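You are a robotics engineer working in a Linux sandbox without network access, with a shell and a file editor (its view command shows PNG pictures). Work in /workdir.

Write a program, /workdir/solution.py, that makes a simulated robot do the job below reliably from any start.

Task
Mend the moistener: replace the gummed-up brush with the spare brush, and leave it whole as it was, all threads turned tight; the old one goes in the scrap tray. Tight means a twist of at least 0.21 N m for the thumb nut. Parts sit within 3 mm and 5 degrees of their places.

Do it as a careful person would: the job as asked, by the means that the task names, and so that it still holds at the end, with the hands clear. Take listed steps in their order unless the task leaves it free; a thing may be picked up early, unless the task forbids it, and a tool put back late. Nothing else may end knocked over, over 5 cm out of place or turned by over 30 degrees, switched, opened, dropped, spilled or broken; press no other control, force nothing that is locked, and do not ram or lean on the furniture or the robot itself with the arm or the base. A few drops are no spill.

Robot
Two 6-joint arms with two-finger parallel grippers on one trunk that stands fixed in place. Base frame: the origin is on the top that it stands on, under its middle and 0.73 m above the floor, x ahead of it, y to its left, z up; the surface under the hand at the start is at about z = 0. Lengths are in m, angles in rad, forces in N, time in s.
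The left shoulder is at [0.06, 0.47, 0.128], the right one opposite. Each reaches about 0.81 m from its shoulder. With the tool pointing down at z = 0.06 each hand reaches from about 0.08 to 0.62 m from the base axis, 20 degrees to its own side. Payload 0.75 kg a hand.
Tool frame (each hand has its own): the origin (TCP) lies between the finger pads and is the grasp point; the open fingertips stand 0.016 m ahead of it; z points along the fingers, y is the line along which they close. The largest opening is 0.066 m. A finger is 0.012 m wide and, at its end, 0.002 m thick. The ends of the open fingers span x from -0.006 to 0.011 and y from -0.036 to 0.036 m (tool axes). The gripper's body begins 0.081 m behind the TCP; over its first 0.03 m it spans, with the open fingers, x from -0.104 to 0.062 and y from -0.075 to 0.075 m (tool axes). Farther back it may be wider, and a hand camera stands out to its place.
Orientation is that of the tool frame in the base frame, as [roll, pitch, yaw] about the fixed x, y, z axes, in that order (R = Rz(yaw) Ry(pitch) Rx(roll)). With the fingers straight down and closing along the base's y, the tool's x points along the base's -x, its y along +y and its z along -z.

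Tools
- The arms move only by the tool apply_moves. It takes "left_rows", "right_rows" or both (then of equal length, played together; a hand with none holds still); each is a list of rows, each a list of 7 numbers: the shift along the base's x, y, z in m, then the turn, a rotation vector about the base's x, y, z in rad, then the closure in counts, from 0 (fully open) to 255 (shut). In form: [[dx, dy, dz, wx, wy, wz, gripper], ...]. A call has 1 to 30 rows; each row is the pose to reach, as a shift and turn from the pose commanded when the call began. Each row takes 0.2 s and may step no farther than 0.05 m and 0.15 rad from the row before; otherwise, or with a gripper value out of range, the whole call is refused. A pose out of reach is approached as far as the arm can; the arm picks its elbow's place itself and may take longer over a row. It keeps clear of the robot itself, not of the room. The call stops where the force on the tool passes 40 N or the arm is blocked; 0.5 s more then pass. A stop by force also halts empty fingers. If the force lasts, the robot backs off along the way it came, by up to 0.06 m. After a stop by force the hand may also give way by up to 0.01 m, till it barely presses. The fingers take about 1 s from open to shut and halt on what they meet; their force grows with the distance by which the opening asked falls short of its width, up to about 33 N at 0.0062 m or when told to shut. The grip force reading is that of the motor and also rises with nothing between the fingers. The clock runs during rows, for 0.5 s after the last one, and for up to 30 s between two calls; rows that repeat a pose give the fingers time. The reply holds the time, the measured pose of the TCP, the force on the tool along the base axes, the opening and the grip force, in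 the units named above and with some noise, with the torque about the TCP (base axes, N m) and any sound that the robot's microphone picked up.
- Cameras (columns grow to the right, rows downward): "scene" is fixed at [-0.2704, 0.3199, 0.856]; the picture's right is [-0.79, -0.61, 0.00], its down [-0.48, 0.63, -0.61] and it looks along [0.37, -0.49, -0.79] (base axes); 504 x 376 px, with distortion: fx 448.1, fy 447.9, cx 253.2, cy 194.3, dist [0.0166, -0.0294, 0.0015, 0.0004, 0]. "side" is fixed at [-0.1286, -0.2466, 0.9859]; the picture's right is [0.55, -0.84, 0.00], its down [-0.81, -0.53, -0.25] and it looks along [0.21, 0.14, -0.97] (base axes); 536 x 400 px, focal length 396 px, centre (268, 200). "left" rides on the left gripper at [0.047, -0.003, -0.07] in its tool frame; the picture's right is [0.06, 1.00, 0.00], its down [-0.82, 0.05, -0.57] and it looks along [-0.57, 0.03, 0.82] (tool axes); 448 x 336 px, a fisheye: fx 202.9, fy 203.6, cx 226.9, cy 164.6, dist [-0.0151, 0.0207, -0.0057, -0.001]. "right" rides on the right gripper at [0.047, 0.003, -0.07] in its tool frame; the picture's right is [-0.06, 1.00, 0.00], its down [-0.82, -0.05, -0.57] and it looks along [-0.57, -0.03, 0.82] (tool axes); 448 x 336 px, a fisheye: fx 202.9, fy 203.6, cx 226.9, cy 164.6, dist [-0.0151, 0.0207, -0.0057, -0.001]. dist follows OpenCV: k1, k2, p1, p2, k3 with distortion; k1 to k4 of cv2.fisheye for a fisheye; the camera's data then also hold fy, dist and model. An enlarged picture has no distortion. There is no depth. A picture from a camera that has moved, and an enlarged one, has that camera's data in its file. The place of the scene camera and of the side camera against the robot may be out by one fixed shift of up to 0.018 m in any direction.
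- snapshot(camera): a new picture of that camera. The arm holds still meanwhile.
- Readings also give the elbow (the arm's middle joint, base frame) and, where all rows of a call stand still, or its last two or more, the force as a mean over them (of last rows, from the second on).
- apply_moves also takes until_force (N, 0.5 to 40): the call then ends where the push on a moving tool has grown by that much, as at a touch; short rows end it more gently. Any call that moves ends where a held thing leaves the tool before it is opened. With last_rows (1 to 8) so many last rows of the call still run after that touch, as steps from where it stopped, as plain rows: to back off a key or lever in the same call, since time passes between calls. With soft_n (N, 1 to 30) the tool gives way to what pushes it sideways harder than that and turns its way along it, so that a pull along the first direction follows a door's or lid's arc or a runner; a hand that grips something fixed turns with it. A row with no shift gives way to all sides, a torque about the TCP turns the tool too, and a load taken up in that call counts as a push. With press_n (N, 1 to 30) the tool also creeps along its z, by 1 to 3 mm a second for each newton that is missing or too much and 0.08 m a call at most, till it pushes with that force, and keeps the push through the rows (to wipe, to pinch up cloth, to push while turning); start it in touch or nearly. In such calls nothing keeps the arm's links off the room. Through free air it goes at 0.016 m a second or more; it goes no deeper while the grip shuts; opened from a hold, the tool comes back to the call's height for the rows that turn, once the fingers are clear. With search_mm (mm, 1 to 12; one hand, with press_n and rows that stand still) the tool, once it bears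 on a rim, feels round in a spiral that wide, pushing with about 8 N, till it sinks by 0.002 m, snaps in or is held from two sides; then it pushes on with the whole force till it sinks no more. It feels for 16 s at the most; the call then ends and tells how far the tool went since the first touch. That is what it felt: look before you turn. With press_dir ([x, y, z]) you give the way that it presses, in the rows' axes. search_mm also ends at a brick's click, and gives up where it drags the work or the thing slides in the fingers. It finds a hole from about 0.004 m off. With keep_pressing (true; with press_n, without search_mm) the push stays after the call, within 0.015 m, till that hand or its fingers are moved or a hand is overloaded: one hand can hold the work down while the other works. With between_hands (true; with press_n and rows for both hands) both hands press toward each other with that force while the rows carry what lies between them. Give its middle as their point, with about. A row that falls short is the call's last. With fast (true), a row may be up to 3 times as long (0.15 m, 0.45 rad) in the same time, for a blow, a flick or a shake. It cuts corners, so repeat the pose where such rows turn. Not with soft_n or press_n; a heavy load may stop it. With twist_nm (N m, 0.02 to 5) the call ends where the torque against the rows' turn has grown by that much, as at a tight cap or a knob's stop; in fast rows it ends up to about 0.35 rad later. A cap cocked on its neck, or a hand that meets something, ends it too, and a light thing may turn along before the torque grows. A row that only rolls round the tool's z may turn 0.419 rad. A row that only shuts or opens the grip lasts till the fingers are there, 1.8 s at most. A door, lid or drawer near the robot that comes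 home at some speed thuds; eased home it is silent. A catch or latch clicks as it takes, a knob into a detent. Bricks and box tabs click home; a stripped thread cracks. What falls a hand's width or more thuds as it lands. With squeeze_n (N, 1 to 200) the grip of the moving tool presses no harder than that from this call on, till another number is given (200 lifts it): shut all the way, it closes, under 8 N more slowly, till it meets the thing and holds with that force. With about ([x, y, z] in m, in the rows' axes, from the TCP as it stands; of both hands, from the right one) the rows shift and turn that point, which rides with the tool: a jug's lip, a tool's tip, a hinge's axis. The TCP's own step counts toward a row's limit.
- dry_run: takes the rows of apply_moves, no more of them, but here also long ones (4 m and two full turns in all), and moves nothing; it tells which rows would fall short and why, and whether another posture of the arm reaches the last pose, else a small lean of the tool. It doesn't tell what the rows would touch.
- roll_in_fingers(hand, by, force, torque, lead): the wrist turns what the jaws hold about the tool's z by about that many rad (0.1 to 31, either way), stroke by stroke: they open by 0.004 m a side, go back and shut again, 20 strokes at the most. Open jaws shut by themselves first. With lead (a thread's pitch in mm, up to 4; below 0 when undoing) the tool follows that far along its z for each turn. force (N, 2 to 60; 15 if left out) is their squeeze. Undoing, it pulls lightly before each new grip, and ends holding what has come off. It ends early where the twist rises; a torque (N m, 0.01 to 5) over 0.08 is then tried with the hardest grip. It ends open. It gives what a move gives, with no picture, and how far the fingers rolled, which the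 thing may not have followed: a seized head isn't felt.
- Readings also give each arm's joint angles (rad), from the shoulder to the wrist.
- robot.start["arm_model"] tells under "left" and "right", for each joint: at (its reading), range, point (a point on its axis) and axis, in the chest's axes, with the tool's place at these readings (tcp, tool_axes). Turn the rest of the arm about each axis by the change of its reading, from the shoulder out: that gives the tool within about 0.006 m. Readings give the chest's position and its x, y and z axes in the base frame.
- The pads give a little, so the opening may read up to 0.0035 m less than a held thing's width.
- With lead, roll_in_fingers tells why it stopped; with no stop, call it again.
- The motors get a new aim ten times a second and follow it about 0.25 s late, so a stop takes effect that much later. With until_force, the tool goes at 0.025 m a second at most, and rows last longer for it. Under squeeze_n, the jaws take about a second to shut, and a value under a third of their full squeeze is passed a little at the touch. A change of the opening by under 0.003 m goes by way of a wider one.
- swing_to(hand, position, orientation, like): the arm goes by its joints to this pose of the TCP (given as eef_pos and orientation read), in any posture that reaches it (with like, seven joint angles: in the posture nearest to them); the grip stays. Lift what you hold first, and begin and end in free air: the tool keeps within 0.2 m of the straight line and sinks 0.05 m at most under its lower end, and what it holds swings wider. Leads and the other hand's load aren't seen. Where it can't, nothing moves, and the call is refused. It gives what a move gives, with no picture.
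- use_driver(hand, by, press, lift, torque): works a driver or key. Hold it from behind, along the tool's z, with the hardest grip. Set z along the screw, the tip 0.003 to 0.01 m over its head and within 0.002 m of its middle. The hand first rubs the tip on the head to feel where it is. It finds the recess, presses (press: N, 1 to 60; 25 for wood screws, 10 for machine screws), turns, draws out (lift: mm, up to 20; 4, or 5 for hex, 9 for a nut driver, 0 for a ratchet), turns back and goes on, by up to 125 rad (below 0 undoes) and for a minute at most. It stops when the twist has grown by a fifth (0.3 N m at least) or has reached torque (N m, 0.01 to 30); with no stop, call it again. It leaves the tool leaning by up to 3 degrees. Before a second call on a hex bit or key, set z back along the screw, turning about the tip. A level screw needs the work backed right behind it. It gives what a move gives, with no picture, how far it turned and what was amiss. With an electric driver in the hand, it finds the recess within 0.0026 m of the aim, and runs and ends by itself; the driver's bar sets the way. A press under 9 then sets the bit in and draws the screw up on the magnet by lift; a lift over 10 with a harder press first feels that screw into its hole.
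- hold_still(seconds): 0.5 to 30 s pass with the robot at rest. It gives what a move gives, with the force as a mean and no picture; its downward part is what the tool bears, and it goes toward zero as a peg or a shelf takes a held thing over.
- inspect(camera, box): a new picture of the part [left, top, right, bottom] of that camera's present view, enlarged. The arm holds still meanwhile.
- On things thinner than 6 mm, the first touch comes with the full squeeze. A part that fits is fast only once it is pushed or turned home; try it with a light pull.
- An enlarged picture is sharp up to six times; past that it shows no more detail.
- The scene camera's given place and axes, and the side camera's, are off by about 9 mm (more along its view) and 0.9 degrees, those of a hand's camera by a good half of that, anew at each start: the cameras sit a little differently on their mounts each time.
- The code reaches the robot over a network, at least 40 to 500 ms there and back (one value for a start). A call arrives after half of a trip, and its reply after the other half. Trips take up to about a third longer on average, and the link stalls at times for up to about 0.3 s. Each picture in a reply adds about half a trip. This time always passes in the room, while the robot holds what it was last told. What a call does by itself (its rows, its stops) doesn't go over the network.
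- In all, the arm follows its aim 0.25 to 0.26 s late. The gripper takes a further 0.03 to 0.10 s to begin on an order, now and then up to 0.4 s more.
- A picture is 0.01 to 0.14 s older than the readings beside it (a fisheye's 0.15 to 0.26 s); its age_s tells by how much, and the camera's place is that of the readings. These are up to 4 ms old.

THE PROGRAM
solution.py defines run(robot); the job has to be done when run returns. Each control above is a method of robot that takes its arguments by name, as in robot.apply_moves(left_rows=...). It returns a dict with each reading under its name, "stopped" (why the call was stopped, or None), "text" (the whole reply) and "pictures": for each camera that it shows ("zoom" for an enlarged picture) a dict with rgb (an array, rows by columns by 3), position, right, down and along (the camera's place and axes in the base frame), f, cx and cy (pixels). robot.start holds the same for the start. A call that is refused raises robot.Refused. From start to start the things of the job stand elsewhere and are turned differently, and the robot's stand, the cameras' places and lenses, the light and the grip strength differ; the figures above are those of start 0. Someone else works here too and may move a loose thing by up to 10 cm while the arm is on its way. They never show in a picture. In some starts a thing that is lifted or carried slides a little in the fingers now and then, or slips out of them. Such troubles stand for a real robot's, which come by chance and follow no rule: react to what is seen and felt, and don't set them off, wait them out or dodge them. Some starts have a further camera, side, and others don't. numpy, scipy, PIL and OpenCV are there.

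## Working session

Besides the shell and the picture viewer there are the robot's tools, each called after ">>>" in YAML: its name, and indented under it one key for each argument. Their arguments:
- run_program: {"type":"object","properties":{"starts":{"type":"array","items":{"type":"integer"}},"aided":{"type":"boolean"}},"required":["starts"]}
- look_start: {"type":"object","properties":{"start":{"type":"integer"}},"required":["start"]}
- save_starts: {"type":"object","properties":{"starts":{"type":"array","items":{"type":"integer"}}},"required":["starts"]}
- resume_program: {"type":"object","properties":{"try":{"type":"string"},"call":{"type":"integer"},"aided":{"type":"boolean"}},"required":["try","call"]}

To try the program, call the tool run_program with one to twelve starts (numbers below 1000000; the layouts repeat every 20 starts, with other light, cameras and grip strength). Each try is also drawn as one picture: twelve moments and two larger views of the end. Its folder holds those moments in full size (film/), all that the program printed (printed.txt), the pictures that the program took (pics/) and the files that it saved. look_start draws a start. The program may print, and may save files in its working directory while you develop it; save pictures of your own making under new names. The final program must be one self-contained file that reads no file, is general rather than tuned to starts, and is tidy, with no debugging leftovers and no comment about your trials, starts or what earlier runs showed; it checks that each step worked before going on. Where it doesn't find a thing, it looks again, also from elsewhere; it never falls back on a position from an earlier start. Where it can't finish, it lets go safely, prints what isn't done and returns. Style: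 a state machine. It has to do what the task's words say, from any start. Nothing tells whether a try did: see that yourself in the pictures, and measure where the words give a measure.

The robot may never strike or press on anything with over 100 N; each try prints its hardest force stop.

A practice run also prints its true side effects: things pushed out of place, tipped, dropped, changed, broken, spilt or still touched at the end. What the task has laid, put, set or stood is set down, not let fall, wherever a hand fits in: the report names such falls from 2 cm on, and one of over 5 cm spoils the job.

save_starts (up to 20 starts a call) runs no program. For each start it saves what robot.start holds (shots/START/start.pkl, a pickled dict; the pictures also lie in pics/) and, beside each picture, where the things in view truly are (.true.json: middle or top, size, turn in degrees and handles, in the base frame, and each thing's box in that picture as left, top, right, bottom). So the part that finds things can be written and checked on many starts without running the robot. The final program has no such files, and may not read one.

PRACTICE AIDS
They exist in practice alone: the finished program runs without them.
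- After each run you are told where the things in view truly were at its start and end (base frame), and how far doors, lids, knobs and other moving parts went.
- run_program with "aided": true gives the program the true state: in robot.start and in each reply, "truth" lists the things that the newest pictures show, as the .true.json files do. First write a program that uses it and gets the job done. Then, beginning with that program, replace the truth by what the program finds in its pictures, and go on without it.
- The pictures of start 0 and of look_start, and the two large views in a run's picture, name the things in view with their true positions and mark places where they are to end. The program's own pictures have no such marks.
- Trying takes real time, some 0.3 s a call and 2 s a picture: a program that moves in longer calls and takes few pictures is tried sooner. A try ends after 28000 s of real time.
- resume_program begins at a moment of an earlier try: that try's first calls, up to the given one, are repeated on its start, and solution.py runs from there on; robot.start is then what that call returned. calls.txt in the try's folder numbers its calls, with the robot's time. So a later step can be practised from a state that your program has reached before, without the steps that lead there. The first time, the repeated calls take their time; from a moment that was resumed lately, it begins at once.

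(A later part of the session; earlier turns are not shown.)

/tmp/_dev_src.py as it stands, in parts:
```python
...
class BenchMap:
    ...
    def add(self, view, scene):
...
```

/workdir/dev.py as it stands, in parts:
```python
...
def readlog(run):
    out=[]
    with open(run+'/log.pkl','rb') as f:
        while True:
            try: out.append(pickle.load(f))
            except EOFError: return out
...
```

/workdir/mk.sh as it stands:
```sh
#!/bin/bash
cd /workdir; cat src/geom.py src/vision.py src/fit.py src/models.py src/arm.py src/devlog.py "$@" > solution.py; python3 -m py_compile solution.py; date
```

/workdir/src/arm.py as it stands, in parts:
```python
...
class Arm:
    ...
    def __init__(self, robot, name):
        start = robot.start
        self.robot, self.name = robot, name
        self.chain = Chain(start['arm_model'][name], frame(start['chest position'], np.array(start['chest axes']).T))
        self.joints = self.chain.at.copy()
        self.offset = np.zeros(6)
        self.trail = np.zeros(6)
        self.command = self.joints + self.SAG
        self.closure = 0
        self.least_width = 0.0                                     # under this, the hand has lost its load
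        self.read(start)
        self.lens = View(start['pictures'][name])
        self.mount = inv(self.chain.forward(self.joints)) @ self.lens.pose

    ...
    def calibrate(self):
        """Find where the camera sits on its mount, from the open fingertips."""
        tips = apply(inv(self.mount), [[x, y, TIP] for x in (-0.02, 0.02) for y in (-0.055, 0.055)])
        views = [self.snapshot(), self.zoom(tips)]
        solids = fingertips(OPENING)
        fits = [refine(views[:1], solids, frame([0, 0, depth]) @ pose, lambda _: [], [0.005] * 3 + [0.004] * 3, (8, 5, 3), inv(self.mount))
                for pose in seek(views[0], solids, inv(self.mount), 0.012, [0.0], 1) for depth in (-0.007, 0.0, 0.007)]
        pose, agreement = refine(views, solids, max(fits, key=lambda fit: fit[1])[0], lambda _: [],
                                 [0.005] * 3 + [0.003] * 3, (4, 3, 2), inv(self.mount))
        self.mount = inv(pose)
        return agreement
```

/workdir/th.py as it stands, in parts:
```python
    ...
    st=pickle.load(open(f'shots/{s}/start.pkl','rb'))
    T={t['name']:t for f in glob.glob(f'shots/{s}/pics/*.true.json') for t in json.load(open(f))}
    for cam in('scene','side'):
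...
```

```bash
cd /workdir && cat src/job_draft.py && cat devrun_draft.py
```

```text
# ---------------------------------------------------------------- the job

def raised(pose, height):
    return frame([0, 0, height]) @ pose


def hand_pose(point, heading, lean=0.0):
    """The hand with its fingertips' middle at a point, facing heading and leaning so that the tips lead."""
    return frame(point, pointing_down(heading) @ rot([0, -lean, 0])) @ frame([-PAD_X, 0, -TIP])


def corners(solids):
    return np.vstack([solid.corners for solid in solids])


def box(centre, radius):
    return np.asarray(centre) + radius * np.vstack([np.eye(3), -np.eye(3)])


class Thing:
    """A thing on the bench, in the moistener (where seat is its place) or in a hand (where grasp is)."""

    def __init__(self, name, solids, pivot, pose=None, seat=None):
        self.name, self.solids, self.pivot = name, solids, np.array(pivot, float)
        self.pose, self.seat, self.seated = pose, seat, seat is not None
        self.arm = self.grasp = None


class Job:
    def __init__(self, robot):
        self.robot = robot
        self.left, self.right = Arm(robot, 'left'), Arm(robot, 'right')
        self.tub = Thing('moistener', TUB, (0, 0, 0.04))
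        self.plate = Thing('keeper plate', PLATE, (0, 0.02, 0.005), seat=frame([0, 0, PLATE_Z]))
        self.nut = Thing('thumb nut', ROUND_NUT, (0, 0, 0.02), seat=frame([0, STUD_Y, NUT_Z]))
        self.old = Thing('gummed-up brush', GUMMED_BRUSH, (0, 0, 0.04), seat=frame([0, 0, POCKET_Z]))
        self.spare = Thing('spare brush', CLEAN_BRUSH, (0, 0, 0.04))
        self.others = [Thing('clean brush', CLEAN_BRUSH, (0, 0, 0.04), seat=frame([k * PITCH_X, 0, POCKET_Z])) for k in (-1, 1)]
        self.stand = Thing('brush stand', STAND, (0, 0, 0.02))
        self.tray = Thing('scrap tray', TRAY, (0, 0, 0.02))
        self.things = [self.tub, self.plate, self.nut, self.old, self.spare, self.stand, self.tray] + self.others

    # ---- seeing

    def where(self, thing):
        if thing.arm is not None:
            return thing.arm.pose @ thing.grasp
        return self.tub.pose @ thing.seat if thing.seated else thing.pose

    def measure(self, arm, things, doubt, span=0.0, details=(), pivot=None):
        """Pose of the first of some things that keep together, as the arm's camera sees it, and how well it fits."""
        guess, to_camera = self.where(things[0]), inv(arm.camera)
        pivot = things[0].pivot if pivot is None else pivot
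        solids = things[0].solids + [s for t in things[1:] for s in placed(t.solids, inv(guess) @ self.where(t))]
        scene = [arm.fingers()] + [(t.solids, to_camera @ self.where(t)) for t in self.things
                                   if t not in things and self.where(t) is not None]
        prior, views = to_camera @ guess, [arm.snapshot()]
        starts = [prior] + (seek(views[0], solids, prior, span, (-0.06, 0, 0.06), pivot=pivot) if span else [])
        pose = max((refine(views, solids, start, lambda _: scene, doubt, (8, 6, 4, 3) if span else (6, 4, 3), pivot=pivot)
                    for start in starts), key=lambda fit: fit[1])[0]
        views += [arm.zoom(apply(pose, points)) for points in [corners(solids), *details]]
        pose, agreement = refine(views, solids, pose, lambda _: scene, doubt, (4, 3, 2), None if span else prior, pivot)
        print('   saw', things[0].name, '%.2f' % agreement, (difference(arm.camera @ pose @ frame(pivot), guess @ frame(pivot)) * 1000).round(1))  # DEV
        return arm.camera @ pose, agreement

    def sight_moistener(self, arm, span=0.0, details=(), pivot=None):
        """Set the arm's idea of where its hand is by the moistener, which is fixed to the bench."""
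        things = [self.tub] + [thing for thing in self.things if thing.seated]
        pose, agreement = self.measure(arm, things, [0.01] * 3 + [0.1 if span else 0.02] * 3, span, details, pivot)
        arm.correct(self.tub.pose @ inv(pose) @ arm.camera)
        return agreement

    def sight_held(self, thing):
        pose, agreement = self.measure(thing.arm, [thing], [0.003] * 3 + [0.03] * 3)
        thing.grasp = inv(thing.arm.pose) @ pose
        return agreement

    def sight_loose(self, arm, thing, span=0.0):
        things = [thing] + ([self.stand] if thing is self.spare else [])
        pose, agreement = self.measure(arm, things, [0.01] * 3 + [0.02, 0.02, 0.1], span)
        change = pose @ inv(thing.pose)
        for thing in things:
            thing.pose = change @ thing.pose
        return agreement

    # ---- moving

    def hardship(self, arm, pose):
        """How ill a pose suits an arm: near the end of its reach or of its wrist's roll, or near the trunk."""
        joints = arm.posture(pose)
        if joints is None:
            return np.inf
        body = apply(pose, [[-0.1, 0, -0.09], [0.06, 0, -0.09], [0, 0.075, -0.06], [0, -0.075, -0.06]])
        return (4 * max(0.7 - joints[2], 0) + 2 * max(abs(joints[5]) - 2.5, 0) + 0.02 * abs(joints[5])
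                + 40 * max(0.09 - np.linalg.norm(body[:, :2], axis=1).min(), 0))

    def choose(self, holds, places, arms=None):
        """The arm and the hold, given in the thing's axes with a cost, that suit all the thing's places best."""
        options = [(cost + max(self.hardship(arm, raised(place @ hold, height)) for place in places for height in (0, 0.085)), arm, hold)
                   for arm in arms or (self.left, self.right) for hold, cost in holds]
        cost, arm, hold = min(options, key=lambda option: option[0])
        if not np.isfinite(cost):
            raise Setback('no hand reaches')
        print('   chose', arm.name, round(cost, 2), hold[:3, 0].round(2))  # DEV
        return arm, hold

    def cross(self, arm, goal, height=0.15):
        """Rise, cross the bench over everything on it, and come down to a pose."""
        if arm.pose[2, 3] < height - 0.01:
            arm.line(raised(arm.pose, height - arm.pose[2, 3]))
        arm.travel(raised(goal, max(height - goal[2, 3], 0)))
        if goal[2, 3] < height:
            arm.line(goal)

    def rest(self, arm):
        side = 1 if arm is self.left else -1
        self.cross(arm, hand_pose([0.24, side * 0.36, 0.22], -side * 0.6))

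    def lower(self, arm, goal, point, step=0.004):
        """Sink step by step to a pose, keeping a point of the hand in line; returns the height left when it goes no further."""
        left, stalls = (apply(arm.pose, point) - apply(goal, point))[2], 0
        while left > 0.0007 and stalls < 3:
            arm.line(raised(goal, max(left - step, 0)), step)
            now = (apply(arm.pose, point) - apply(goal, point))[2]
            print('      lower %.1f' % (now * 1000), ((apply(arm.pose, point) - apply(goal, point))[:2] * 1000).round(1), arm.force, arm.reply['stopped'] or '')  # DEV
            stalls = stalls + 1 if left - now < 0.25 * min(step, left) else 0
            left = now
        return left

    def set_down(self, thing, pose, opening):
        arm = thing.arm
        goal = pose @ inv(thing.grasp)
        arm.line(raised(goal, 0.035))
        arm.line(raised(goal, 0.02), 0.008)
        arm.line(raised(goal, -0.015), 0.004, until_force=6)
        self.let_go(thing, opening)

    def let_go(self, thing, opening):
        arm = thing.arm
        thing.pose, thing.arm = self.where(thing), None
        arm.least_width = 0.0
        arm.grip(opening)
        arm.line(arm.pose @ frame([0, 0, -0.045]), 0.012)

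    def grab(self, arm, thing, hold, opening):
        for height, span in ((0.075, 0.03), (0.04, 0.0)):
            self.moved_check(thing)
            goal = self.where(thing) @ hold @ frame([0, 0, -height])
            if span:
                self.cross(arm, goal)
                arm.grip(opening)
            else:
                arm.line(goal, 0.012)
            self.sight_moistener(arm, span) if thing.seated else self.sight_loose(arm, thing, span)
        goal = self.where(thing) @ hold
        arm.settle(goal @ frame([0, 0, -0.034]), (0.001, 0.004, 0.015), tries=4)
        arm.line(goal @ frame([0, 0, -0.012]), 0.008)
        arm.settle(goal, (0.001, 0.002, 0.015), tries=4)
        arm.grip(0.0)
        thing.grasp, thing.arm, thing.seated = inv(arm.pose) @ self.where(thing), arm, False
        arm.least_width = 0.005
        print('   grabbed', thing.name, arm.width)  # DEV

    def truth(self, thing):
        name = {'spare brush': 'spare brush'}.get(thing.name, thing.name)
        for c in ('scene', 'right', 'left'):
            for t in self.robot.snapshot(camera=c)['truth']:
                if t['name'] == name:
                    return t

    def moved_check(self, thing):
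        if thing.seated:
            return
        t = self.truth(thing)
        if t and np.linalg.norm(np.array(t['centre'][:2]) - thing.pose[:2, 3]) > 0.02:
            print('   MOVED', t, thing.pose[:3, 3])
            thing.pose = frame([*t['centre'][:2], thing.pose[2, 3]], yawed(np.radians(t['yaw'] + 90)))
            if thing is self.spare:
                self.stand.pose = raised(thing.pose, -STAND_Z)

    def lift(self, thing, height):
        arm = thing.arm
        start = arm.pose
        for level in (0.008, 0.025, height):
            arm.line(raised(start, level), 0.008)

    # ---- states

    def survey(self):
        T = {t['name']: t for c in self.robot.start['pictures'] for t in self.robot.snapshot(camera=c)['truth']}  # DEV
        at = lambda name, z: frame([*T[name]['centre'][:2], z], yawed(np.radians(T[name]['yaw'] + 90)))  # DEV
        self.tub.pose, self.tray.pose = at('keeper plate', 0), at('scrap tray', 0)  # DEV
        self.spare.pose, self.stand.pose = at('spare brush', STAND_Z), at('spare brush', 0)  # DEV
        self.spare.seat = self.old.seat
        for arm in (self.left, self.right):
            self.rest(arm)
            arm.calibrate()
        return 'undo_nut'

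    def stroke_start(self, arm, height, sense):
        """The pose over the stud from which the wrist can roll a whole stroke; sense is 1 to undo and -1 to tighten."""
        stud = self.tub.pose @ frame([0, STUD_Y, height], pointing_down(np.pi / 2))
        return stud @ frame(rotation=yawed(-arm.posture(stud)[5] + sense * STROKE / 2))

    def undo_nut(self):
        arm = self.right
        self.cross(arm, self.tub.pose @ frame([0, STUD_Y + 0.02, 0.17], pointing_down(np.pi / 2)))
        self.sight_moistener(arm, 0.03)
        arm.travel(self.stroke_start(arm, 0.11, 1))
        self.sight_moistener(arm, pivot=(0, STUD_Y, 0.05))
        risen = 0.0
        while risen < THREAD + 0.0002:
            arm.grip(0.04)
            if risen:
                arm.roll(-STROKE)
            arm.settle(self.stroke_start(arm, 0.074 + risen, 1), (0.001, 0.0015, 0.015), tries=4)
            arm.grip(0.0)
            arm.roll(STROKE, push=True)
            risen += LEAD * STROKE / (2 * np.pi)
        self.nut.grasp = inv(arm.pose) @ frame([*arm.pose[:2, 3], NUT_Z + risen], arm.pose[:3, :3] @ pointing_down(0).T)
        self.nut.arm, self.nut.seated, self.nut.solids = arm, False, NUT
        arm.least_width = 0.005
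        self.lift(self.nut, 0.045)
        self.sight_held(self.nut)
        return 'park_nut'

    def park_nut(self):
        arm = self.nut.arm
        cands = [np.array([x, y]) for x in np.arange(0.12, 0.28, 0.02) for y in np.arange(-0.4, -0.1, 0.02)]
        M = self.tub.pose[:2, 3]
        cands = [c for c in cands if np.linalg.norm(c - self.stand.pose[:2, 3]) > 0.13 and c[1] < M[1] - 0.15 and np.linalg.norm(c) > 0.2 and np.linalg.norm(c - [0.06, -0.47]) > 0.2]
        c = min(cands, key=lambda c: np.linalg.norm(c - M)) if cands else np.array([0.3, -0.45])
        spot = frame([*c, 0], yawed(0.9))
        self.cross(arm, raised(spot @ inv(self.nut.grasp), 0.06))
        self.set_down(self.nut, spot, 0.045)
        self.rest(arm)
        return 'take_plate'

    def plate_holds(self):
        return [(hand_pose([0, TAB_Y, 0.015], heading), 0.0) for heading in (0, np.pi)]

    def brush_holds(self):
        return [(hand_pose([0, -np.sin(heading) * lean * 0.03, 0.039], heading, lean), lean)
                for heading in (np.pi / 2, -np.pi / 2) for lean in (0, 0.12, 0.24, 0.36)]

    def take_plate(self):
        arm, hold = self.choose(self.plate_holds(), [self.where(self.plate)])
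        self.grab(arm, self.plate, hold, 0.019)
        self.lift(self.plate, 0.06)
        self.sight_held(self.plate)
        self.plate_arm = arm
        return 'park_plate'

    def park_plate(self):
        arm = self.plate.arm
        spot = frame([0.33, 0.48, 0] if arm is self.left else [0.42, -0.5, 0])  # DEV
        self.cross(arm, raised(spot @ inv(self.plate.grasp), 0.06))
        self.set_down(self.plate, spot, 0.03)
        if arm is self.right:
            self.rest(arm)
        return 'take_old'

    def take_old(self):
        arm, hold = self.choose(self.brush_holds(), [self.where(self.old), self.tray.pose])
        self.grab(arm, self.old, hold, 0.02)
        self.lift(self.old, 0.085)
        self.sight_held(self.old)
        return 'scrap_old'

    def scrap_old(self):
        arm = self.old.arm
        self.cross(arm, raised(self.tray.pose @ inv(self.old.grasp), 0.09))
        self.sight_loose(arm, self.tray, 0.03)
        self.set_down(self.old, raised(self.tray.pose, FLOOR_Z), 0.03)
        self.rest(arm)
        return 'take_spare'

    def take_spare(self):
        arm, hold = self.choose(self.brush_holds(), [self.where(self.spare), self.tub.pose @ self.spare.seat])
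        self.grab(arm, self.spare, hold, 0.03)
        self.lift(self.spare, 0.06)
        self.sight_held(self.spare)
        return 'seat_spare'

    def seat(self, thing, levels, point, details=()):
        """Bring a held thing down on its seat, looking again at each of the levels over it."""
        arm = thing.arm
        goal = lambda: self.tub.pose @ thing.seat @ inv(thing.grasp)
        self.cross(arm, raised(goal(), levels[0]))
        for level in levels:
            if level != levels[0]:
                arm.line(raised(goal(), level + 0.008), 0.012)
                if self.lower(arm, raised(goal(), level), apply(thing.grasp, point)) > 0.003:
                    break
            self.sight_moistener(arm, 0.02 if level == levels[0] else 0.0, details if level == levels[0] else (), apply(thing.seat, point))
            self.sight_held(thing)
            arm.settle(raised(goal(), level - 0.002), (0.0007, 0.003, 0.012), apply(thing.grasp, point), 4)
            0 and print('      truth', level, [(t['centre'], t['yaw'], t['tilt']) for t in self.robot.snapshot(camera=arm.name)['truth'] if t['name'] == thing.name], (self.where(thing) @ frame([0, 0, 0.036 if thing is self.spare else 0.018 if thing is self.plate else 0.0125]))[:3, 3])  # DEV
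        return goal()

    def seat_spare(self):
        goal = self.seat(self.spare, (0.08, 0.034), (0, 0, 0))
        left = self.lower(self.spare.arm, raised(goal, -0.003), self.spare.grasp[:3, 3])
        arm = self.spare.arm
        self.let_go(self.spare, 0.02)
        self.spare.seated = True
        self.rest(arm)
        return 'fetch_plate'

    def fetch_plate(self):
        arm, hold = self.choose(self.plate_holds(), [self.where(self.plate), self.tub.pose @ self.plate.seat], [self.plate_arm])
        self.grab(arm, self.plate, hold, 0.03)
        self.lift(self.plate, 0.06)
        self.sight_held(self.plate)
        return 'seat_plate'

    def seat_plate(self):
        goal = self.seat(self.plate, (0.075, 0.052), (0, 0, 0))
        left = self.lower(self.plate.arm, raised(goal, -0.003), self.plate.grasp[:3, 3])
        arm = self.plate.arm
        self.let_go(self.plate, 0.019)
        self.plate.seated = True
        if arm is self.left:
            self.rest(arm)
        return 'fetch_nut'

    def fetch_nut(self):
        arm = self.right
        self.nut.solids = ROUND_NUT
        self.nut.pose = frame(self.nut.pose[:3, 3], yawed(0.9))
        hold = frame([0, 0, 0.032], pointing_down(0))
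        self.grab(arm, self.nut, hold, 0.045)
        self.nut.solids = NUT
        self.lift(self.nut, 0.06)
        self.sight_held(self.nut)
        return 'seat_nut'

    def seat_nut(self):
        arm = self.nut.arm
        self.nut.seat = frame([0, STUD_Y, NUT_Z + THREAD], (self.stroke_start(arm, 0.08, -1) @ self.nut.grasp)[:3, :3])
        self.nut.seat[:3, :3] = yawed(np.arctan2(self.nut.seat[1, 0], self.nut.seat[0, 0]))
        goal = self.seat(self.nut, (0.06, 0.038), (0, 0, 0), [box((0, STUD_Y, 0.05), 0.015)])
        left = self.lower(arm, raised(goal, -0.003), self.nut.grasp[:3, 3])
        return 'tighten'

    def tighten(self):
        arm = self.right
        arm.least_width = 0.0
        self.nut.arm, self.nut.seated, self.nut.solids = None, True, ROUND_NUT
        sunk = 0.0
        for k in range(10):
            arm.grip(0.04)
            if k:
                arm.roll(STROKE)
            arm.settle(self.stroke_start(arm, 0.082 - sunk, -1), (0.001, 0.0015, 0.015), tries=4)
            arm.grip(0.0, squeeze_n=10)
            before = arm.joints[5]
            r = arm.roll(-STROKE, rise=-0.002, push=True, twist_nm=0.12)
            print('   stroke', k, round(arm.joints[5] - before, 2), r['stopped'], r['right_moment'], arm.width)
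            sunk += LEAD * STROKE / (2 * np.pi)
            if r['stopped']:
                break
        print(self.truth(self.nut))
        arm.grip(0.04)
        arm.roll(arm.joints[5] + 0.5)
        arm.grip(0.0, squeeze_n=200)
        r = arm.roll(-0.7, stride=0.03, push=True, twist_nm=0.32)
        print('   final', r['stopped'], r['right_moment'], arm.width, self.truth(self.nut))
        arm.grip(0.045)
        self.rest(arm)
        return None


STROKE = np.radians(300)

def run(robot):
    robot = Logged(robot)
    job, state = Job(robot), 'survey'
    T0 = time.time()
    while state:
        checkpoint(robot, state, job)
        try:
            state = getattr(job, state)()
        except Dropped:
            thing = [t for t in job.things if t.arm is not None][0]
            arm = thing.arm
            print('   DROPPED', thing.name, 'in', state, 'call', robot.n, 'from', job.where(thing)[:3, 3], arm.reply['stopped'], arm.reply['text'][-200:])
            thing.arm = None
            robot.hold_still(seconds=1.5)
            t = job.truth(thing)
            print('   now', t)
            if t is None or t['tilt'] > 6:
                return
            z0 = {'thumb nut': 0.0125, 'keeper plate': 0.018}.get(thing.name, 0.036)
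            thing.pose = frame([*t['centre'][:2], t['centre'][2] - z0], yawed(np.radians(t['yaw'] + 90)))
            thing.seated = bool(np.linalg.norm((job.tub.pose @ thing.seat)[:3, 3] - thing.pose[:3, 3]) < 0.004) and thing is not job.nut
            state = {'park_plate': 'take_plate', 'scrap_old': 'take_old', 'seat_spare': 'take_spare', 'seat_plate': 'fetch_plate', 'seat_nut': 'fetch_nut', 'undo_nut': 'refetch', 'park_nut': 'refetch'}.get(state, state)
            if state == 'refetch':
                if t['centre'][2] > 0.03:
                    job.fetch_nut()
                    state = 'park_nut'
                else:
                    job.rest(arm)
                    state = 'take_plate'
        print('   real', round(time.time() - T0), 'TRUTH', [(t['name'][:6], t['centre'], t['yaw'], t['tilt']) for t in robot.snapshot(camera='scene')['truth'] if t['name'][:4] in ('thum', 'keep', 'gumm', 'spar', 'scra')])
```

```bash
cd /workdir && cat dev.py ev.py replay.py mont.py showlog.py; ls shots/0/pics; python3 -c "
import json,glob
for f in glob.glob('shots/0/pics/*scene*.true.json'):
    d=json.load(open(f)); print(json.dumps(d)[:3000])
"
```

```text
import json,pickle,glob,os,sys,time
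from PIL import Image
def load_src(*names):
    code=''.join(open(f'/workdir/src/{n}.py').read() for n in names)
    open('/tmp/_dev_src.py','w').write(code)
    exec(compile(code,'/tmp/_dev_src.py','exec'),globals())
def pic(path):
    d=json.load(open(path[:-4]+'.json')); d['rgb']=np.array(Image.open(path).convert('RGB')); return d
def readlog(run):
    out=[]
    with open(run+'/log.pkl','rb') as f:
        while True:
            try: out.append(pickle.load(f))
            except EOFError: return out
def save(img,path='/workdir/pics/m.png'):
    Image.fromarray(img).save(path)
def tile(ims,cols):
    h=max(i.shape[0] for i in ims); w=max(i.shape[1] for i in ims); rows=(len(ims)+cols-1)//cols
    W=np.zeros((h*rows,w*cols,3),np.uint8)
    for k,i in enumerate(ims): W[k//cols*h:k//cols*h+i.shape[0],k%cols*w:k%cols*w+i.shape[1]]=i
    return W
def grid(rgb,S=2,step=20,gamma=0.7):
    im=cv2.resize((255*(rgb/255.)**gamma).astype(np.uint8),None,fx=S,fy=S,interpolation=cv2.INTER_CUBIC)
    for x in range(0,rgb.shape[1],step):
        cv2.putText(im,str(x),(int((x+.5)*S)+2,10),0,0.35,(0,255,0))
        for y in range(0,rgb.shape[0],step): cv2.circle(im,(int((x+.5)*S),int((y+.5)*S)),1,(0,255,0),-1)
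    for y in range(0,rgb.shape[0],step): cv2.putText(im,str(y),(0,int((y+.5)*S)),0,0.35,(0,255,0))
    return im
import numpy as np, cv2
np.set_printoptions(precision=4,suppress=True,linewidth=200)
from dev import *
load_src('geom','vision','fit','models')
from dev import *
from replay import overlay
import dev
data=pickle.load(open('meas015.pkl','rb'))
def solids_of(l,rec):
    if l=='nut': return NUT
    return dict(tub=TUB,plate=PLATE,old=GUMMED_BRUSH,spare=CLEAN_BRUSH,clean0=CLEAN_BRUSH,clean1=CLEAN_BRUSH,stand=STAND,tray=TRAY)[l]
def setup(rec):
    W=rec['where']; th=rec['things']; guess=W[th[0]]; tc=inv(rec['camera'])
    solids=solids_of(th[0],rec)+[s for t in th[1:] for s in placed(solids_of(t,rec),inv(guess)@W[t])]
    scene=[(finger_mask(rec['width']),inv(rec['mount']))]+[(solids_of(t,rec),tc@W[t]) for t in W if t not in th and W[t] is not None]
    return [View(p) for p in rec['pics']],solids,tc@guess,scene
if __name__=='__main__':
    name,held=sys.argv[1],sys.argv[2]=='held'
    ims=[]
    for i,rec in enumerate(data):
        if rec['things'][0]!=name or rec['held']!=held: continue
        views,solids,prior,scene=setup(rec)
        old=inv(rec['camera'])@rec['result'][0]
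        doubt=[0.002]*3+[0.02]*3
        st=prior if held else old
        pose=refine(views[:1],solids,st,scene,doubt,(4,3),pivot=rec['pivot'])[0]
        pose,q=refine(views,solids,pose,scene,doubt,(6,4,3,2),st,rec['pivot'])
        d=lambda p:(np.r_[apply(inv(prior)@p,rec['pivot'])-rec['pivot'],rotvec(inv(prior)@p)]*1000).round(1)
        print(i,rec['run'][-2:],rec['state'],'old %.2f'%rec['result'][1],d(old),'new %.2f'%q,d(pose))
        im=overlay(views[1],solids,prior,scene,S=0.9,color=(255,0,0)); im=overlay(views[1],solids,pose,scene,S=0.9,im=im)
        cv2.putText(im,'%d %.2f'%(i,q),(4,16),0,0.6,(0,255,255),2); ims.append(im)
    a=int(sys.argv[3]) if len(sys.argv)>3 else 0
    save(tile(ims[a:a+8],4))
from dev import *
import re
class Fake:
    def __init__(s, run, n):
        s.L=readlog(run); s.n=n; s.run=run; s.start=s.L[0][2]
        files=sorted(f for f in glob.glob(run+'/pics/*.png') if not os.path.basename(f).startswith('000'))
        idx=[i for i,(nm,k,r) in enumerate(s.L) if nm in('snapshot','inspect')]
        assert len(idx)==len(files),(len(idx),len(files))
        s.files=dict(zip(idx,files))
    def __getattr__(s,name):
        def call(**k):
            s.n+=1; nm,kk,r=s.L[s.n]; assert nm==name,(nm,name,s.n)
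            if s.n in s.files:
                for c in r['pictures']: r['pictures'][c]['rgb']=np.array(Image.open(s.files[s.n]).convert('RGB'))
            return r
        return call
def overlay(view,solids,pose,others=(),S=1.5,color=(0,255,0),im=None):
    import dev
    if im is None: im=cv2.resize((255*(view.rgb/255.)**0.6).astype(np.uint8),None,fx=S,fy=S,interpolation=cv2.INTER_CUBIC)
    o=dev.Outline(view,solids,pose,others,spacing=3)
    if len(o.points):
        for p in o.place(pose)[0]: cv2.circle(im,(int((p[0]+.5)*S*8),int((p[1]+.5)*S*8)),7,color,-1,cv2.LINE_AA,3)
    return im
import sys
from PIL import Image, ImageDraw
def mont(files,out,cols=3,scale=1.0):
    ims=[Image.open(f).convert('RGB') for f in files]
    w=max(i.width for i in ims); h=max(i.height for i in ims)
    w=int(w*scale);h=int(h*scale)
    rows=(len(ims)+cols-1)//cols
    W=Image.new('RGB',(w*cols,h*rows))
    for k,(i,f) in enumerate(zip(ims,files)):
        i=i.resize((int(i.width*scale),int(i.height*scale)),Image.LANCZOS)
        ImageDraw.Draw(i).text((3,3),'/'.join(f.split('/')[-3:]).replace('/pics','')[-40:],fill=(255,255,0))
        W.paste(i,((k%cols)*w,(k//cols)*h))
    W.save(out)
if __name__=='__main__':
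    mont(sys.argv[4:],sys.argv[1],int(sys.argv[2]),float(sys.argv[3]))
import sys
from dev import *
run,a,b=sys.argv[1],int(sys.argv[2]),int(sys.argv[3])
L=readlog(run)
off=int(sys.argv[4]) if len(sys.argv)>4 else 0
for i,(name,k,r) in enumerate(L):
    if not a<=i+off<=b: continue
    if name=='apply_moves':
        s='left' if 'left_rows' in k else 'right'; rows=np.array(k[s+'_rows'])
        print(i+off,s,len(rows),(rows[-1,:6]*1000).round(),rows[-1,6],{x:y for x,y in k.items() if 'rows' not in x},'| t',r['t'],r[s+'_eef_pos'],'F',r[s+'_force'],'M',r[s+'_moment'],'w',r[s+'_gripper_width'],r[s+'_grip_force'],r['stopped'] or '',{x:y for x,y in r.items() if 'sound' in x or 'heard' in x or 'micro' in x} or '')
    else: print(i+off,name,k,[(t['name'][:6],t['centre'],t['tilt']) for t in r.get('truth',[]) if t['name'][:4] in sys.argv[5:]])
000_left.json
000_left.png
000_left.true.json
000_right.json
000_right.png
000_right.true.json
000_scene.json
000_scene.png
000_scene.true.json
000_side.json
000_side.png
000_side.true.json
{"time_s": 0.0, "things": [{"name": "clean brush", "centre": [0.158, -0.05, 0.044], "size": [0.072, 0.016, 0.072], "yaw": -90.0, "tilt": 0, "foot_top_z": [0.008, 0.08], "box": [194, 204, 218, 235]}, {"name": "spare brush", "centre": [0.062, -0.277, 0.042], "size": [0.072, 0.016, 0.072], "yaw": -77.0, "tilt": 0, "foot_top_z": [0.006, 0.078], "box": [292, 163, 309, 195]}, {"name": "clean brush", "centre": [0.222, -0.05, 0.044], "size": [0.072, 0.016, 0.072], "yaw": -90.0, "tilt": 0, "foot_top_z": [0.008, 0.08], "box": [172, 190, 196, 220]}, {"name": "keeper plate", "centre": [0.19, -0.05, 0.056], "size": [0.184, 0.1, 0.036], "yaw": -90.0, "tilt": 0, "foot_top_z": [0.038, 0.074], "box": [151, 182, 238, 257]}, {"name": "thumb nut", "centre": [0.19, -0.126,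 0.055], "size": [0.028, 0.028, 0.025], "yaw": -90.0, "tilt": 0, "foot_top_z": [0.042, 0.067], "box": [211, 184, 223, 198]}, {"name": "gummed-up brush", "centre": [0.19, -0.05, 0.044], "size": [0.072, 0.016, 0.072], "yaw": -90.0, "tilt": 0, "foot_top_z": [0.008, 0.08], "box": [183, 198, 207, 228]}, {"name": "wet scrap", "top": [0.18, 0.19, 0.004], "size": [0.144, 0.114], "yaw": -90.0}, {"name": "leaflet", "centre": [0.461, -0.028, 0.133], "size": [0.42, 0.193, 0.265], "yaw": -70.0, "tilt": 0, "foot_top_z": [0.0, 0.265], "box": [-10, 33, 180, 258]}, {"name": "scrap tray", "centre": [0.18, 0.19, 0.02], "size": [0.15, 0.12, 0.04], "yaw": -90.0, "tilt": 0, "foot_top_z": [0.0, 0.04], "box": [66, 258, 166, 354]}, {"name": "brush stand", "centre": [0.062, -0.277, 0.01], "size": [0.1, 0.052, 0.02], "yaw": -77.0, "tilt": 0, "foot_top_z": [0.0, 0.02], "box": [282, 170, 301, 205]}, {"name": "torch", "centre": [0.55, -0.6, 0.022], "size": [0.167, 0.044, 0.044], "yaw": -78.0, "tilt": 0, "foot_top_z": [0.0, 0.044], "handles": [[0.544, -0.577, 0.018]], "box": [214, 31, 247, 71]}]}
```

View /workdir/start0/pics/000_scene.png

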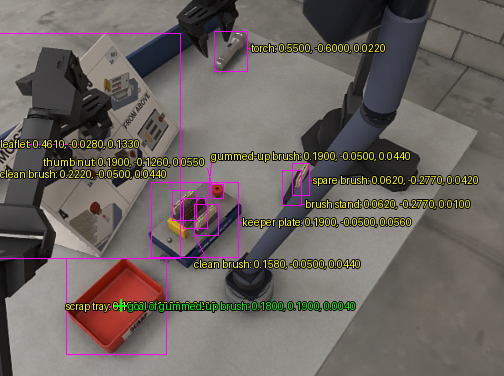

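```bash
cd /workdir && sed -i "s/for t in json.load(open(f))}/for t in json.load(open(f))['things']}/" th.py && sed -i 's/src\/models.py src\/arm.py/src\/models.py src\/find.py src\/arm.py/' mk.sh && sed -i 's/lambda _: \[\]/[]/g' src/arm.py && (OMP_NUM_THREADS=1 python3 th.py 0 1 2 3 > /tmp/a.txt 2>&1 & OMP_NUM_THREADS=1 python3 th.py 4 5 6 7 > /tmp/b.txt 2>&1; wait; cat /tmp/a.txt /tmp/b.txt)
```

```text
0 scen keeper 0.72 d 9 y  -1 false 0.20 (1.0s) | scrap  0.81 d 9 y  -1 false 0.00 (0.5s) | spare  0.06 d44 y  -0 false 0.13 (1.6s)
0 side keeper 0.43 d 4 y   1 false 0.00 (1.0s) | scrap  0.88 d21 y   0 false 0.60 (0.6s) | spare  0.36 d 6 y  -0 false 0.16 (1.8s)
1 scen keeper 0.55 d18 y   1 false 0.00 (0.9s) | scrap  0.82 d24 y   1 false 0.00 (0.6s) | spare  0.85 d 5 y   2 false 0.12 (1.7s)
1 side keeper 0.58 d11 y  -0 false 0.00 (0.9s) | scrap  0.81 d 5 y  -1 false 0.00 (0.6s) | spare  0.54 d15 y   0 false 0.28 (1.7s)
2 scen keeper 0.52 d18 y  -0 false 0.02 (0.9s) | scrap  0.75 d24 y  -0 false 0.00 (0.6s) | spare  0.93 d12 y   0 false 0.22 (1.6s)
2 side keeper 0.68 d 5 y   0 false 0.00 (1.1s) | scrap  0.84 d16 y   0 false 0.00 (0.7s) | spare  0.80 d 2 y  -0 false 0.29 (1.7s)
3 scen keeper 0.50 d12 y   0 false 0.23 (0.9s) | scrap  0.79 d20 y  -0 false 0.00 (0.6s) | spare  0.94 d13 y   1 false 0.15 (1.6s)
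3 side keeper 0.40 d 3 y  -1 false 0.02 (0.9s) | scrap  0.88 d31 y  -1 false 0.00 (0.7s) | spare  0.60 d16 y  -1 false 0.22 (1.7s)
4 scen keeper 0.53 d13 y   0 false 0.04 (1.0s) | scrap  0.63 d29 y   0 false 0.32 (0.5s) | spare  0.86 d21 y  -0 false 0.05 (1.3s)
4 side keeper 0.61 d29 y   0 false 0.01 (1.0s) | scrap  0.79 d44 y  -1 false 0.79 (0.6s) | spare  0.40 d30 y  -1 false 0.24 (1.8s)
5 scen keeper 0.41 d10 y   0 false 0.00 (0.8s) | scrap  ------ none -- false 0.78 (0.6s) | spare  0.90 d 8 y  -0 false 0.08 (1.7s)
5 side keeper 0.10 d 6 y   0 false 0.00 (1.1s) | scrap  0.80 d 7 y  -0 false 0.00 (0.6s) | spare  0.70 d 8 y  -1 false 0.17 (1.8s)
6 scen keeper 0.44 d12 y   0 false 0.00 (0.9s) | scrap  0.86 d34 y  -0 false 0.47 (0.6s) | spare  0.85 d28 y   1 false 0.13 (1.7s)
6 side keeper 0.38 d27 y  -1 false 0.00 (0.9s) | scrap  0.72 d23 y  -0 false 0.00 (0.7s) | spare  0.69 d13 y   0 false 0.11 (1.8s)
7 scen keeper 0.56 d19 y  -0 false 0.11 (0.9s) | scrap  0.80 d20 y  -1 false 0.00 (0.5s) | spare  0.59 d23 y   0 false 0.08 (1.2s)
7 side keeper 0.33 d12 y   0 false 0.01 (1.0s) | scrap  ------ none -- false 0.69 (0.6s) | spare  0.77 d14 y  -0 false 0.15 (1.8s)
```

```bash
cd /workdir && (OMP_NUM_THREADS=1 python3 th.py 8 9 10 11 12 13 > /tmp/a.txt 2>&1 & OMP_NUM_THREADS=1 python3 th.py 14 15 16 17 18 19 > /tmp/b.txt 2>&1; wait; cat /tmp/a.txt /tmp/b.txt)
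```

```text
8 scen keeper ------ none -- false 0.00 (0.3s) | scrap  ------ none -- false 0.77 (0.7s) | spare  0.88 d11 y  -0 false 0.19 (1.8s)
8 side keeper 0.41 d16 y   0 false 0.00 (1.1s) | scrap  0.74 d21 y   0 false 0.00 (0.9s) | spare  0.67 d17 y   1 false 0.08 (1.8s)
9 scen keeper 0.25 d14 y   0 false 0.02 (0.9s) | scrap  0.90 d38 y  -0 false 0.56 (0.6s) | spare  0.33 d14 y  -0 false 0.20 (1.8s)
9 side keeper 0.09 d 5 y   0 false 0.00 (1.0s) | scrap  0.94 d 5 y   1 false 0.00 (0.7s) | spare  0.32 d 3 y  -0 false 0.28 (1.9s)
10 scen keeper ------ none -- false 0.00 (0.1s) | spare  0.88 d18 y   1 false 0.22 (1.8s)
10 side keeper 0.35 d 5 y   1 false 0.00 (0.9s) | spare  0.47 d17 y   0 false 0.16 (1.8s)
11 scen keeper 0.42 d21 y  -0 false 0.00 (1.0s) | scrap  0.79 d35 y  -1 false 0.51 (0.6s) | spare  0.92 d20 y  -1 false 0.00 (0.9s)
11 side keeper 0.53 d10 y   0 false 0.01 (1.0s) | scrap  0.78 d45 y   0 false 0.42 (0.9s) | spare  0.76 d 7 y  -3 false 0.07 (1.5s)
12 scen keeper 0.44 d11 y   1 false 0.00 (1.3s) | scrap  0.88 d27 y   1 false 0.48 (0.7s) | spare  0.87 d15 y   0 false 0.18 (1.7s)
12 side keeper 0.31 d11 y   1 false 0.00 (1.0s) | scrap  0.83 d18 y   0 false 0.00 (0.6s) | spare  0.54 d14 y   0 false 0.24 (1.8s)
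13 scen keeper 0.85 d 7 y  -1 false 0.08 (1.1s) | scrap  0.91 d15 y  -0 false 0.78 (1.0s) | spare  0.93 d 9 y   0 false 0.00 (1.0s)
13 side keeper 0.50 d22 y   1 false 0.09 (1.1s) | scrap  0.92 d31 y   0 false 0.00 (0.7s) | spare  0.94 d28 y   2 false 0.75 (2.0s)
14 scen keeper 0.82 d22 y  -0 false 0.00 (1.1s) | scrap  0.82 d19 y  -0 false 0.00 (0.6s) | spare  0.67 d31 y   2 false 0.10 (1.7s)
14 side keeper 0.38 d 2 y   0 false 0.00 (1.0s) | scrap  0.79 d23 y   1 false 0.58 (0.6s) | spare  0.71 d 3 y   0 false 0.17 (1.9s)
15 scen keeper 0.37 d 6 y   1 false 0.05 (1.2s) | scrap  0.86 d35 y   0 false 0.00 (0.7s) | spare  0.88 d 8 y  -0 false 0.14 (2.5s)
15 side keeper 0.75 d10 y   1 false 0.00 (1.4s) | scrap  0.81 d 4 y  -0 false 0.00 (1.0s) | spare  0.92 d11 y  -0 false 0.23 (2.4s)
16 scen keeper 0.77 d13 y  -0 false 0.00 (1.2s) | scrap  0.92 d 7 y   0 false 0.00 (0.6s) | spare  0.91 d18 y  -1 false 0.12 (2.0s)
16 side keeper 0.47 d10 y   0 false 0.03 (1.1s) | scrap  ------ none -- false 0.45 (0.6s) | spare  0.78 d12 y  -0 false 0.13 (1.9s)
17 scen keeper 0.26 d23 y  -0 false 0.03 (1.0s) | scrap  0.87 d38 y  -0 false 0.51 (0.6s) | spare  0.92 d19 y   0 false 0.11 (1.9s)
17 side keeper 0.18 d13 y  -0 false 0.00 (1.2s) | scrap  0.78 d17 y   0 false 0.00 (0.7s) | spare  0.48 d12 y  -1 false 0.13 (2.4s)
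18 scen keeper 0.32 d17 y   1 false 0.04 (1.0s) | scrap  0.90 d36 y  -1 false 0.51 (0.6s) | spare  0.74 d19 y   1 false 0.20 (1.7s)
18 side keeper 0.54 d 6 y   0 false 0.02 (1.0s) | scrap  0.78 d 7 y   0 false 0.00 (0.7s) | spare  0.43 d 7 y   1 false 0.22 (2.4s)
19 scen keeper ------ none -- false 0.00 (0.1s) | scrap  0.87 d36 y  -1 false 0.55 (0.6s) | spare  0.93 d10 y  -1 false 0.25 (1.8s)
19 side keeper 0.53 d10 y   0 false 0.02 (1.2s) | scrap  0.87 d22 y  -0 false 0.00 (1.0s) | spare  0.41 d13 y   0 false 0.22 (1.6s)
```

View /workdir/pics/m0.png

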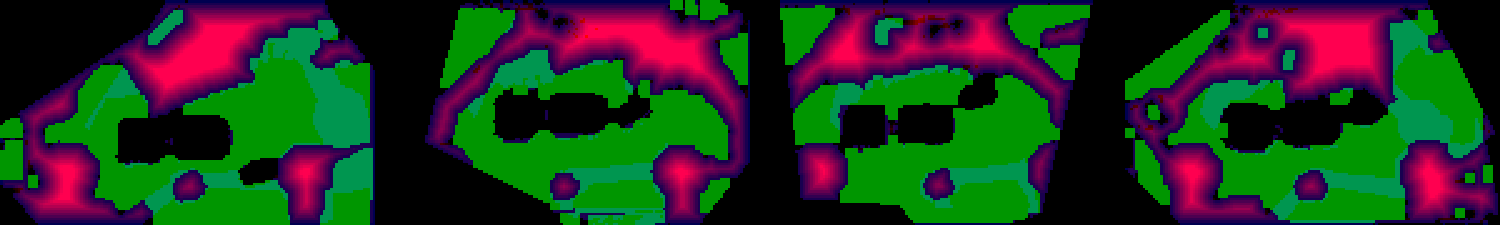

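```bash
cd /workdir && ls runs | tail -8; grep -v "saw\|checkpoint\|TRUTH" runs/015_start6/printed.txt | cut -c1-150 | head -90; grep -A2 DROPPED runs/015_start1/printed.txt | cut -c1-600
```

```text
013_start2
014_start2
015_start0
015_start1
015_start3
015_start5
015_start6
015_start7
   chose left 0.02 [-1.  0.  0.]
   grabbed keeper plate 0.0114
   chose left 0.01 [-0.  1.  0.]
   grabbed gummed-up brush 0.0119
   chose right 0.01 [-0. -1.  0.]
   grabbed spare brush 0.0119
      lower 5.4 [ 0.8 -0.3] [-0.1  1.8  4.2] 
      lower 1.7 [0.8 0.3] [1.5 2.5 3.6] 
      lower -2.7 [-0.4 -0.5] [-1.8 -6.8  0.4] 
      lower 32.4 [0.3 0.5] [1.  1.6 3.3] 
      lower 28.8 [-1.1 -0.1] [0.6 2.  2.6] 
      lower 26.4 [-0.7 -0.2] [-0.5  1.2  6.8] 
      lower 20.7 [ 0.8 -0.9] [1.4 0.7 4. ] 
      lower 16.7 [ 0.8 -1. ] [-0.3 -0.5  3.3] 
      lower 13.5 [ 0.5 -1. ] [ 1.4 -1.9  5.1] 
      lower 7.2 [ 0.5 -1. ] [ 1.8 -1.9  5.4] 
      lower 6.1 [ 0.5 -1. ] [ 2.9 -1.9 13.7] 
      lower 6.0 [ 0.5 -1. ] [ 0.7 -3.4 18.4] 
      lower 6.0 [ 0.6 -0.8] [ 0.2 -8.6 19.3] 
      lower 6.0 [ 0.6 -0.7] [ -5.5 -23.8  18. ] 
   chose left 0.02 [-1.  0.  0.]
   grabbed keeper plate 0.0115
      lower 5.4 [-0.2 -0.1] [ 0.  -0.5  2.7] 
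      lower 1.5 [0.5 0.2] [-0.3 -0.6  1.8] 
      lower -3.4 [1.  0.4] [  6.8 -13.8   0.1] 
      lower 51.3 [1.2 0.8] [ 1.  -0.9  1.1] 
      lower 47.2 [0.4 0.5] [ 0.7 -0.3  3.2] 
      lower 43.2 [0.6 0.2] [ 1.5 -0.9  2.8] 
      lower 39.7 [-0.  -0.4] [ 1.2 -1.7  2.7] 
      lower 36.3 [-0.2 -0.2] [ 1.7 -1.2  3.1] 
      lower 31.9 [ 0.  -0.4] [ 0.2 -0.6  2.4] 
      lower 28.7 [-0.3  0.4] [ 0.4 -1.5  2.6] 
      lower 20.1 [-0.8  1.6] [-4.   9.7 -2.4] 
      lower 17.8 [0.7 0.2] [ 1.4 -2.1  2.9] 
      lower 14.4 [1.  0.4] [1.  1.2 4.5] 
      lower 13.2 [0.5 0.6] [0.7 3.4 8.7] 
      lower 12.1 [ 0.8 -0.1] [ 0.2  2.3 13.4] 
      lower 11.6 [ 0.6 -0.2] [-3.1 11.5 13.1] 
      lower 11.6 [ 0.4 -0.3] [-6.2 18.7 15.5] 
      lower 11.6 [ 0.4 -0.3] [-3.9 14.6 23.7] 
   grabbed thumb nut 0.0266
      lower 3.9 [0.7 0.1] [1.2 2.6 4. ] 
      lower 0.0 [ 0.1 -0.3] [1.  2.2 4.8] 
      lower 34.0 [ 0.1 -0.3] [ 0.1 -1.8  2.1] 
      lower 29.6 [-0.7  0.6] [1.1 3.7 3.1] 
      lower 27.8 [-0.   0.8] [0.6 2.3 4.5] 
      lower 22.8 [ 1.9 -1.1] [0.9 0.3 3.6] 
      lower 19.3 [-1.2  0. ] [1.  1.7 3.4] 
      lower 14.6 [-1.3  0.8] [0.1 2.5 4.3] 
      lower 12.1 [ 0.3 -0.1] [-2.7 -4.3  4. ] 
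      lower 8.2 [0.1 0.5] [0.6 3.2 4.1] 
      lower 3.9 [-0.5  0.5] [0.2 4.  4.1] 
      lower 2.5 [-0.   0.6] [ 0.1  3.3 12.8] 
      lower 2.5 [-0.   0.6] [ 0.6  5.  17.3] 
      lower 2.4 [-0.   0.7] [-1.   4.6 18.6] 
      lower 2.4 [0.1 0.7] [-1.2  2.1 20.2] 
   stroke 0 5.23 None [0.16, -0.05, 0.01] 0.0271
   stroke 1 5.23 None [0.19, -0.06, 0.0] 0.0267
   stroke 2 5.23 None [0.17, -0.15, 0.1] 0.027
   stroke 3 5.23 None [0.18, -0.07, 0.07] 0.0271
   stroke 4 5.23 None [0.11, -0.04, 0.07] 0.0271
   stroke 5 5.23 None [0.02, 0.14, 0.02] 0.0273
   stroke 6 5.23 None [0.31, -0.18, 0.04] 0.027
   stroke 7 5.22 None [-0.11, 0.05, 0.24] 0.0269
   stroke 8 0.28 stopped in row 4 (right hand): the torque grew by the amount asked; the commanded pose is now the measured one [0.05, -0.07, -0.1] 0.
{'name': 'thumb nut', 'centre': [0.24, -0.076, 0.055], 'size': [0.028, 0.028, 0.025], 'yaw': -56.0, 'tilt': 0, 'foot_top_z': [0.042, 0.067]}
   final stopped in row 5 (right hand): the torque grew by the amount asked; the commanded pose is now the measured one [0.23, -0.06, -0.08] 0.0262 {'
   DROPPED keeper plate in park_plate call 108 from [0.2975 0.0484 0.1345] stopped in row 7 (left hand): the held thing left the tool; the commanded pose is now the measured one  [-0.0002, 0.0001, 0.1281]
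chest axes: [[1.0, 0.0001, 0.0], [-0.0001, 1.0, 0.0], [0.0, 0.0, 1.0]]
stopped in row 7 (left hand): the held thing left the tool; the commanded pose is now the measured one
```

```bash
cd /workdir && python3 - <<'E'
from dev import *
L=readlog('runs/015_start6')
st=L[0][2]
print(np.array(st['arm_model']['right']['range']))
seen=set()
for run in sorted(glob.glob('runs/015*')):
    for n,k,r in readlog(run):
        s=r.get('stopped')
        if s and s[:25] not in seen: seen.add(s[:25]); print(run,n,repr(s))
print([k for k in L[5][2].keys()])
E
```

```text
[[-3.0543  3.0543]
 [-1.8151  1.2217]
 [ 0.      0.    ]
 [ 0.0349  3.1067]
 [-3.0543  3.0543]
 [-1.8326  2.1991]
 [-3.0543  3.0543]]
runs/015_start0 apply_moves "stopped in row 7 (right hand): the force on the tool changed by as much as was asked; the commanded pose now lies on the row's line, as far along as the tool got"
runs/015_start0 apply_moves "stopped in row 8 (right hand): the force on the tool changed by as much as was asked; the commanded pose now lies on the row's line, as far along as the tool got"
runs/015_start0 apply_moves "stopped in row 7 (left hand): the force on the tool changed by as much as was asked; the commanded pose now lies on the row's line, as far along as the tool got"
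runs/015_start0 apply_moves 'stopped in row 2 (right hand): the force on the tool passed its limit at 40 N (the readings are from after the stop); the commanded pose is now the measured one'
runs/015_start0 apply_moves 'stopped in row 3 (right hand): the force on the tool passed its limit at 40 N (the readings are from after the stop); the commanded pose is now the measured one'
runs/015_start0 apply_moves 'stopped in row 5 (right hand): the force on the tool passed its limit at 40 N (the readings are from after the stop); the commanded pose is now the measured one'
runs/015_start0 apply_moves 'stopped in row 4 (right hand): the force on the tool passed its limit at 47 N (the readings are from after the stop); the commanded pose is now the measured one'
runs/015_start0 apply_moves 'stopped in row 9 (right hand): the force on the tool passed its limit at 60 N (the readings are from after the stop); the commanded pose is now the measured one'
runs/015_start3 apply_moves 'stopped in row 1 (right hand): the force on the tool passed its limit at 43 N (the readings are from after the stop); the commanded pose is now the measured one'
runs/015_start5 apply_moves "stopped in row 9 (left hand): the force on the tool changed by as much as was asked; the commanded pose now lies on the row's line, as far along as the tool got"
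runs/015_start5 apply_moves 'stopped in row 6 (right hand): the torque grew by the amount asked; the commanded pose is now the measured one'
runs/015_start6 apply_moves "stopped in row 6 (left hand): the force on the tool changed by as much as was asked; the commanded pose now lies on the row's line, as far along as the tool got"
runs/015_start7 apply_moves 'stopped in row 14 (right hand): the torque grew by the amount asked; the commanded pose is now the measured one'
runs/015_start7 apply_moves 'stopped in row 10 (right hand): the torque grew by the amount asked; the commanded pose is now the measured one'
['stopped', 'text', 't', 'left_eef_pos', 'left_orientation', 'left_force', 'left_moment', 'left_gripper_width', 'left_grip_force', 'left_joint angles', 'left_elbow', 'right_eef_pos', 'right_orientation', 'right_force', 'right_moment', 'right_gripper_width', 'right_grip_force', 'right_joint angles', 'right_elbow', "left joints allow a turn about the tool's z of", 'chest position', 'chest axes', 'truth', 'pictures']
```

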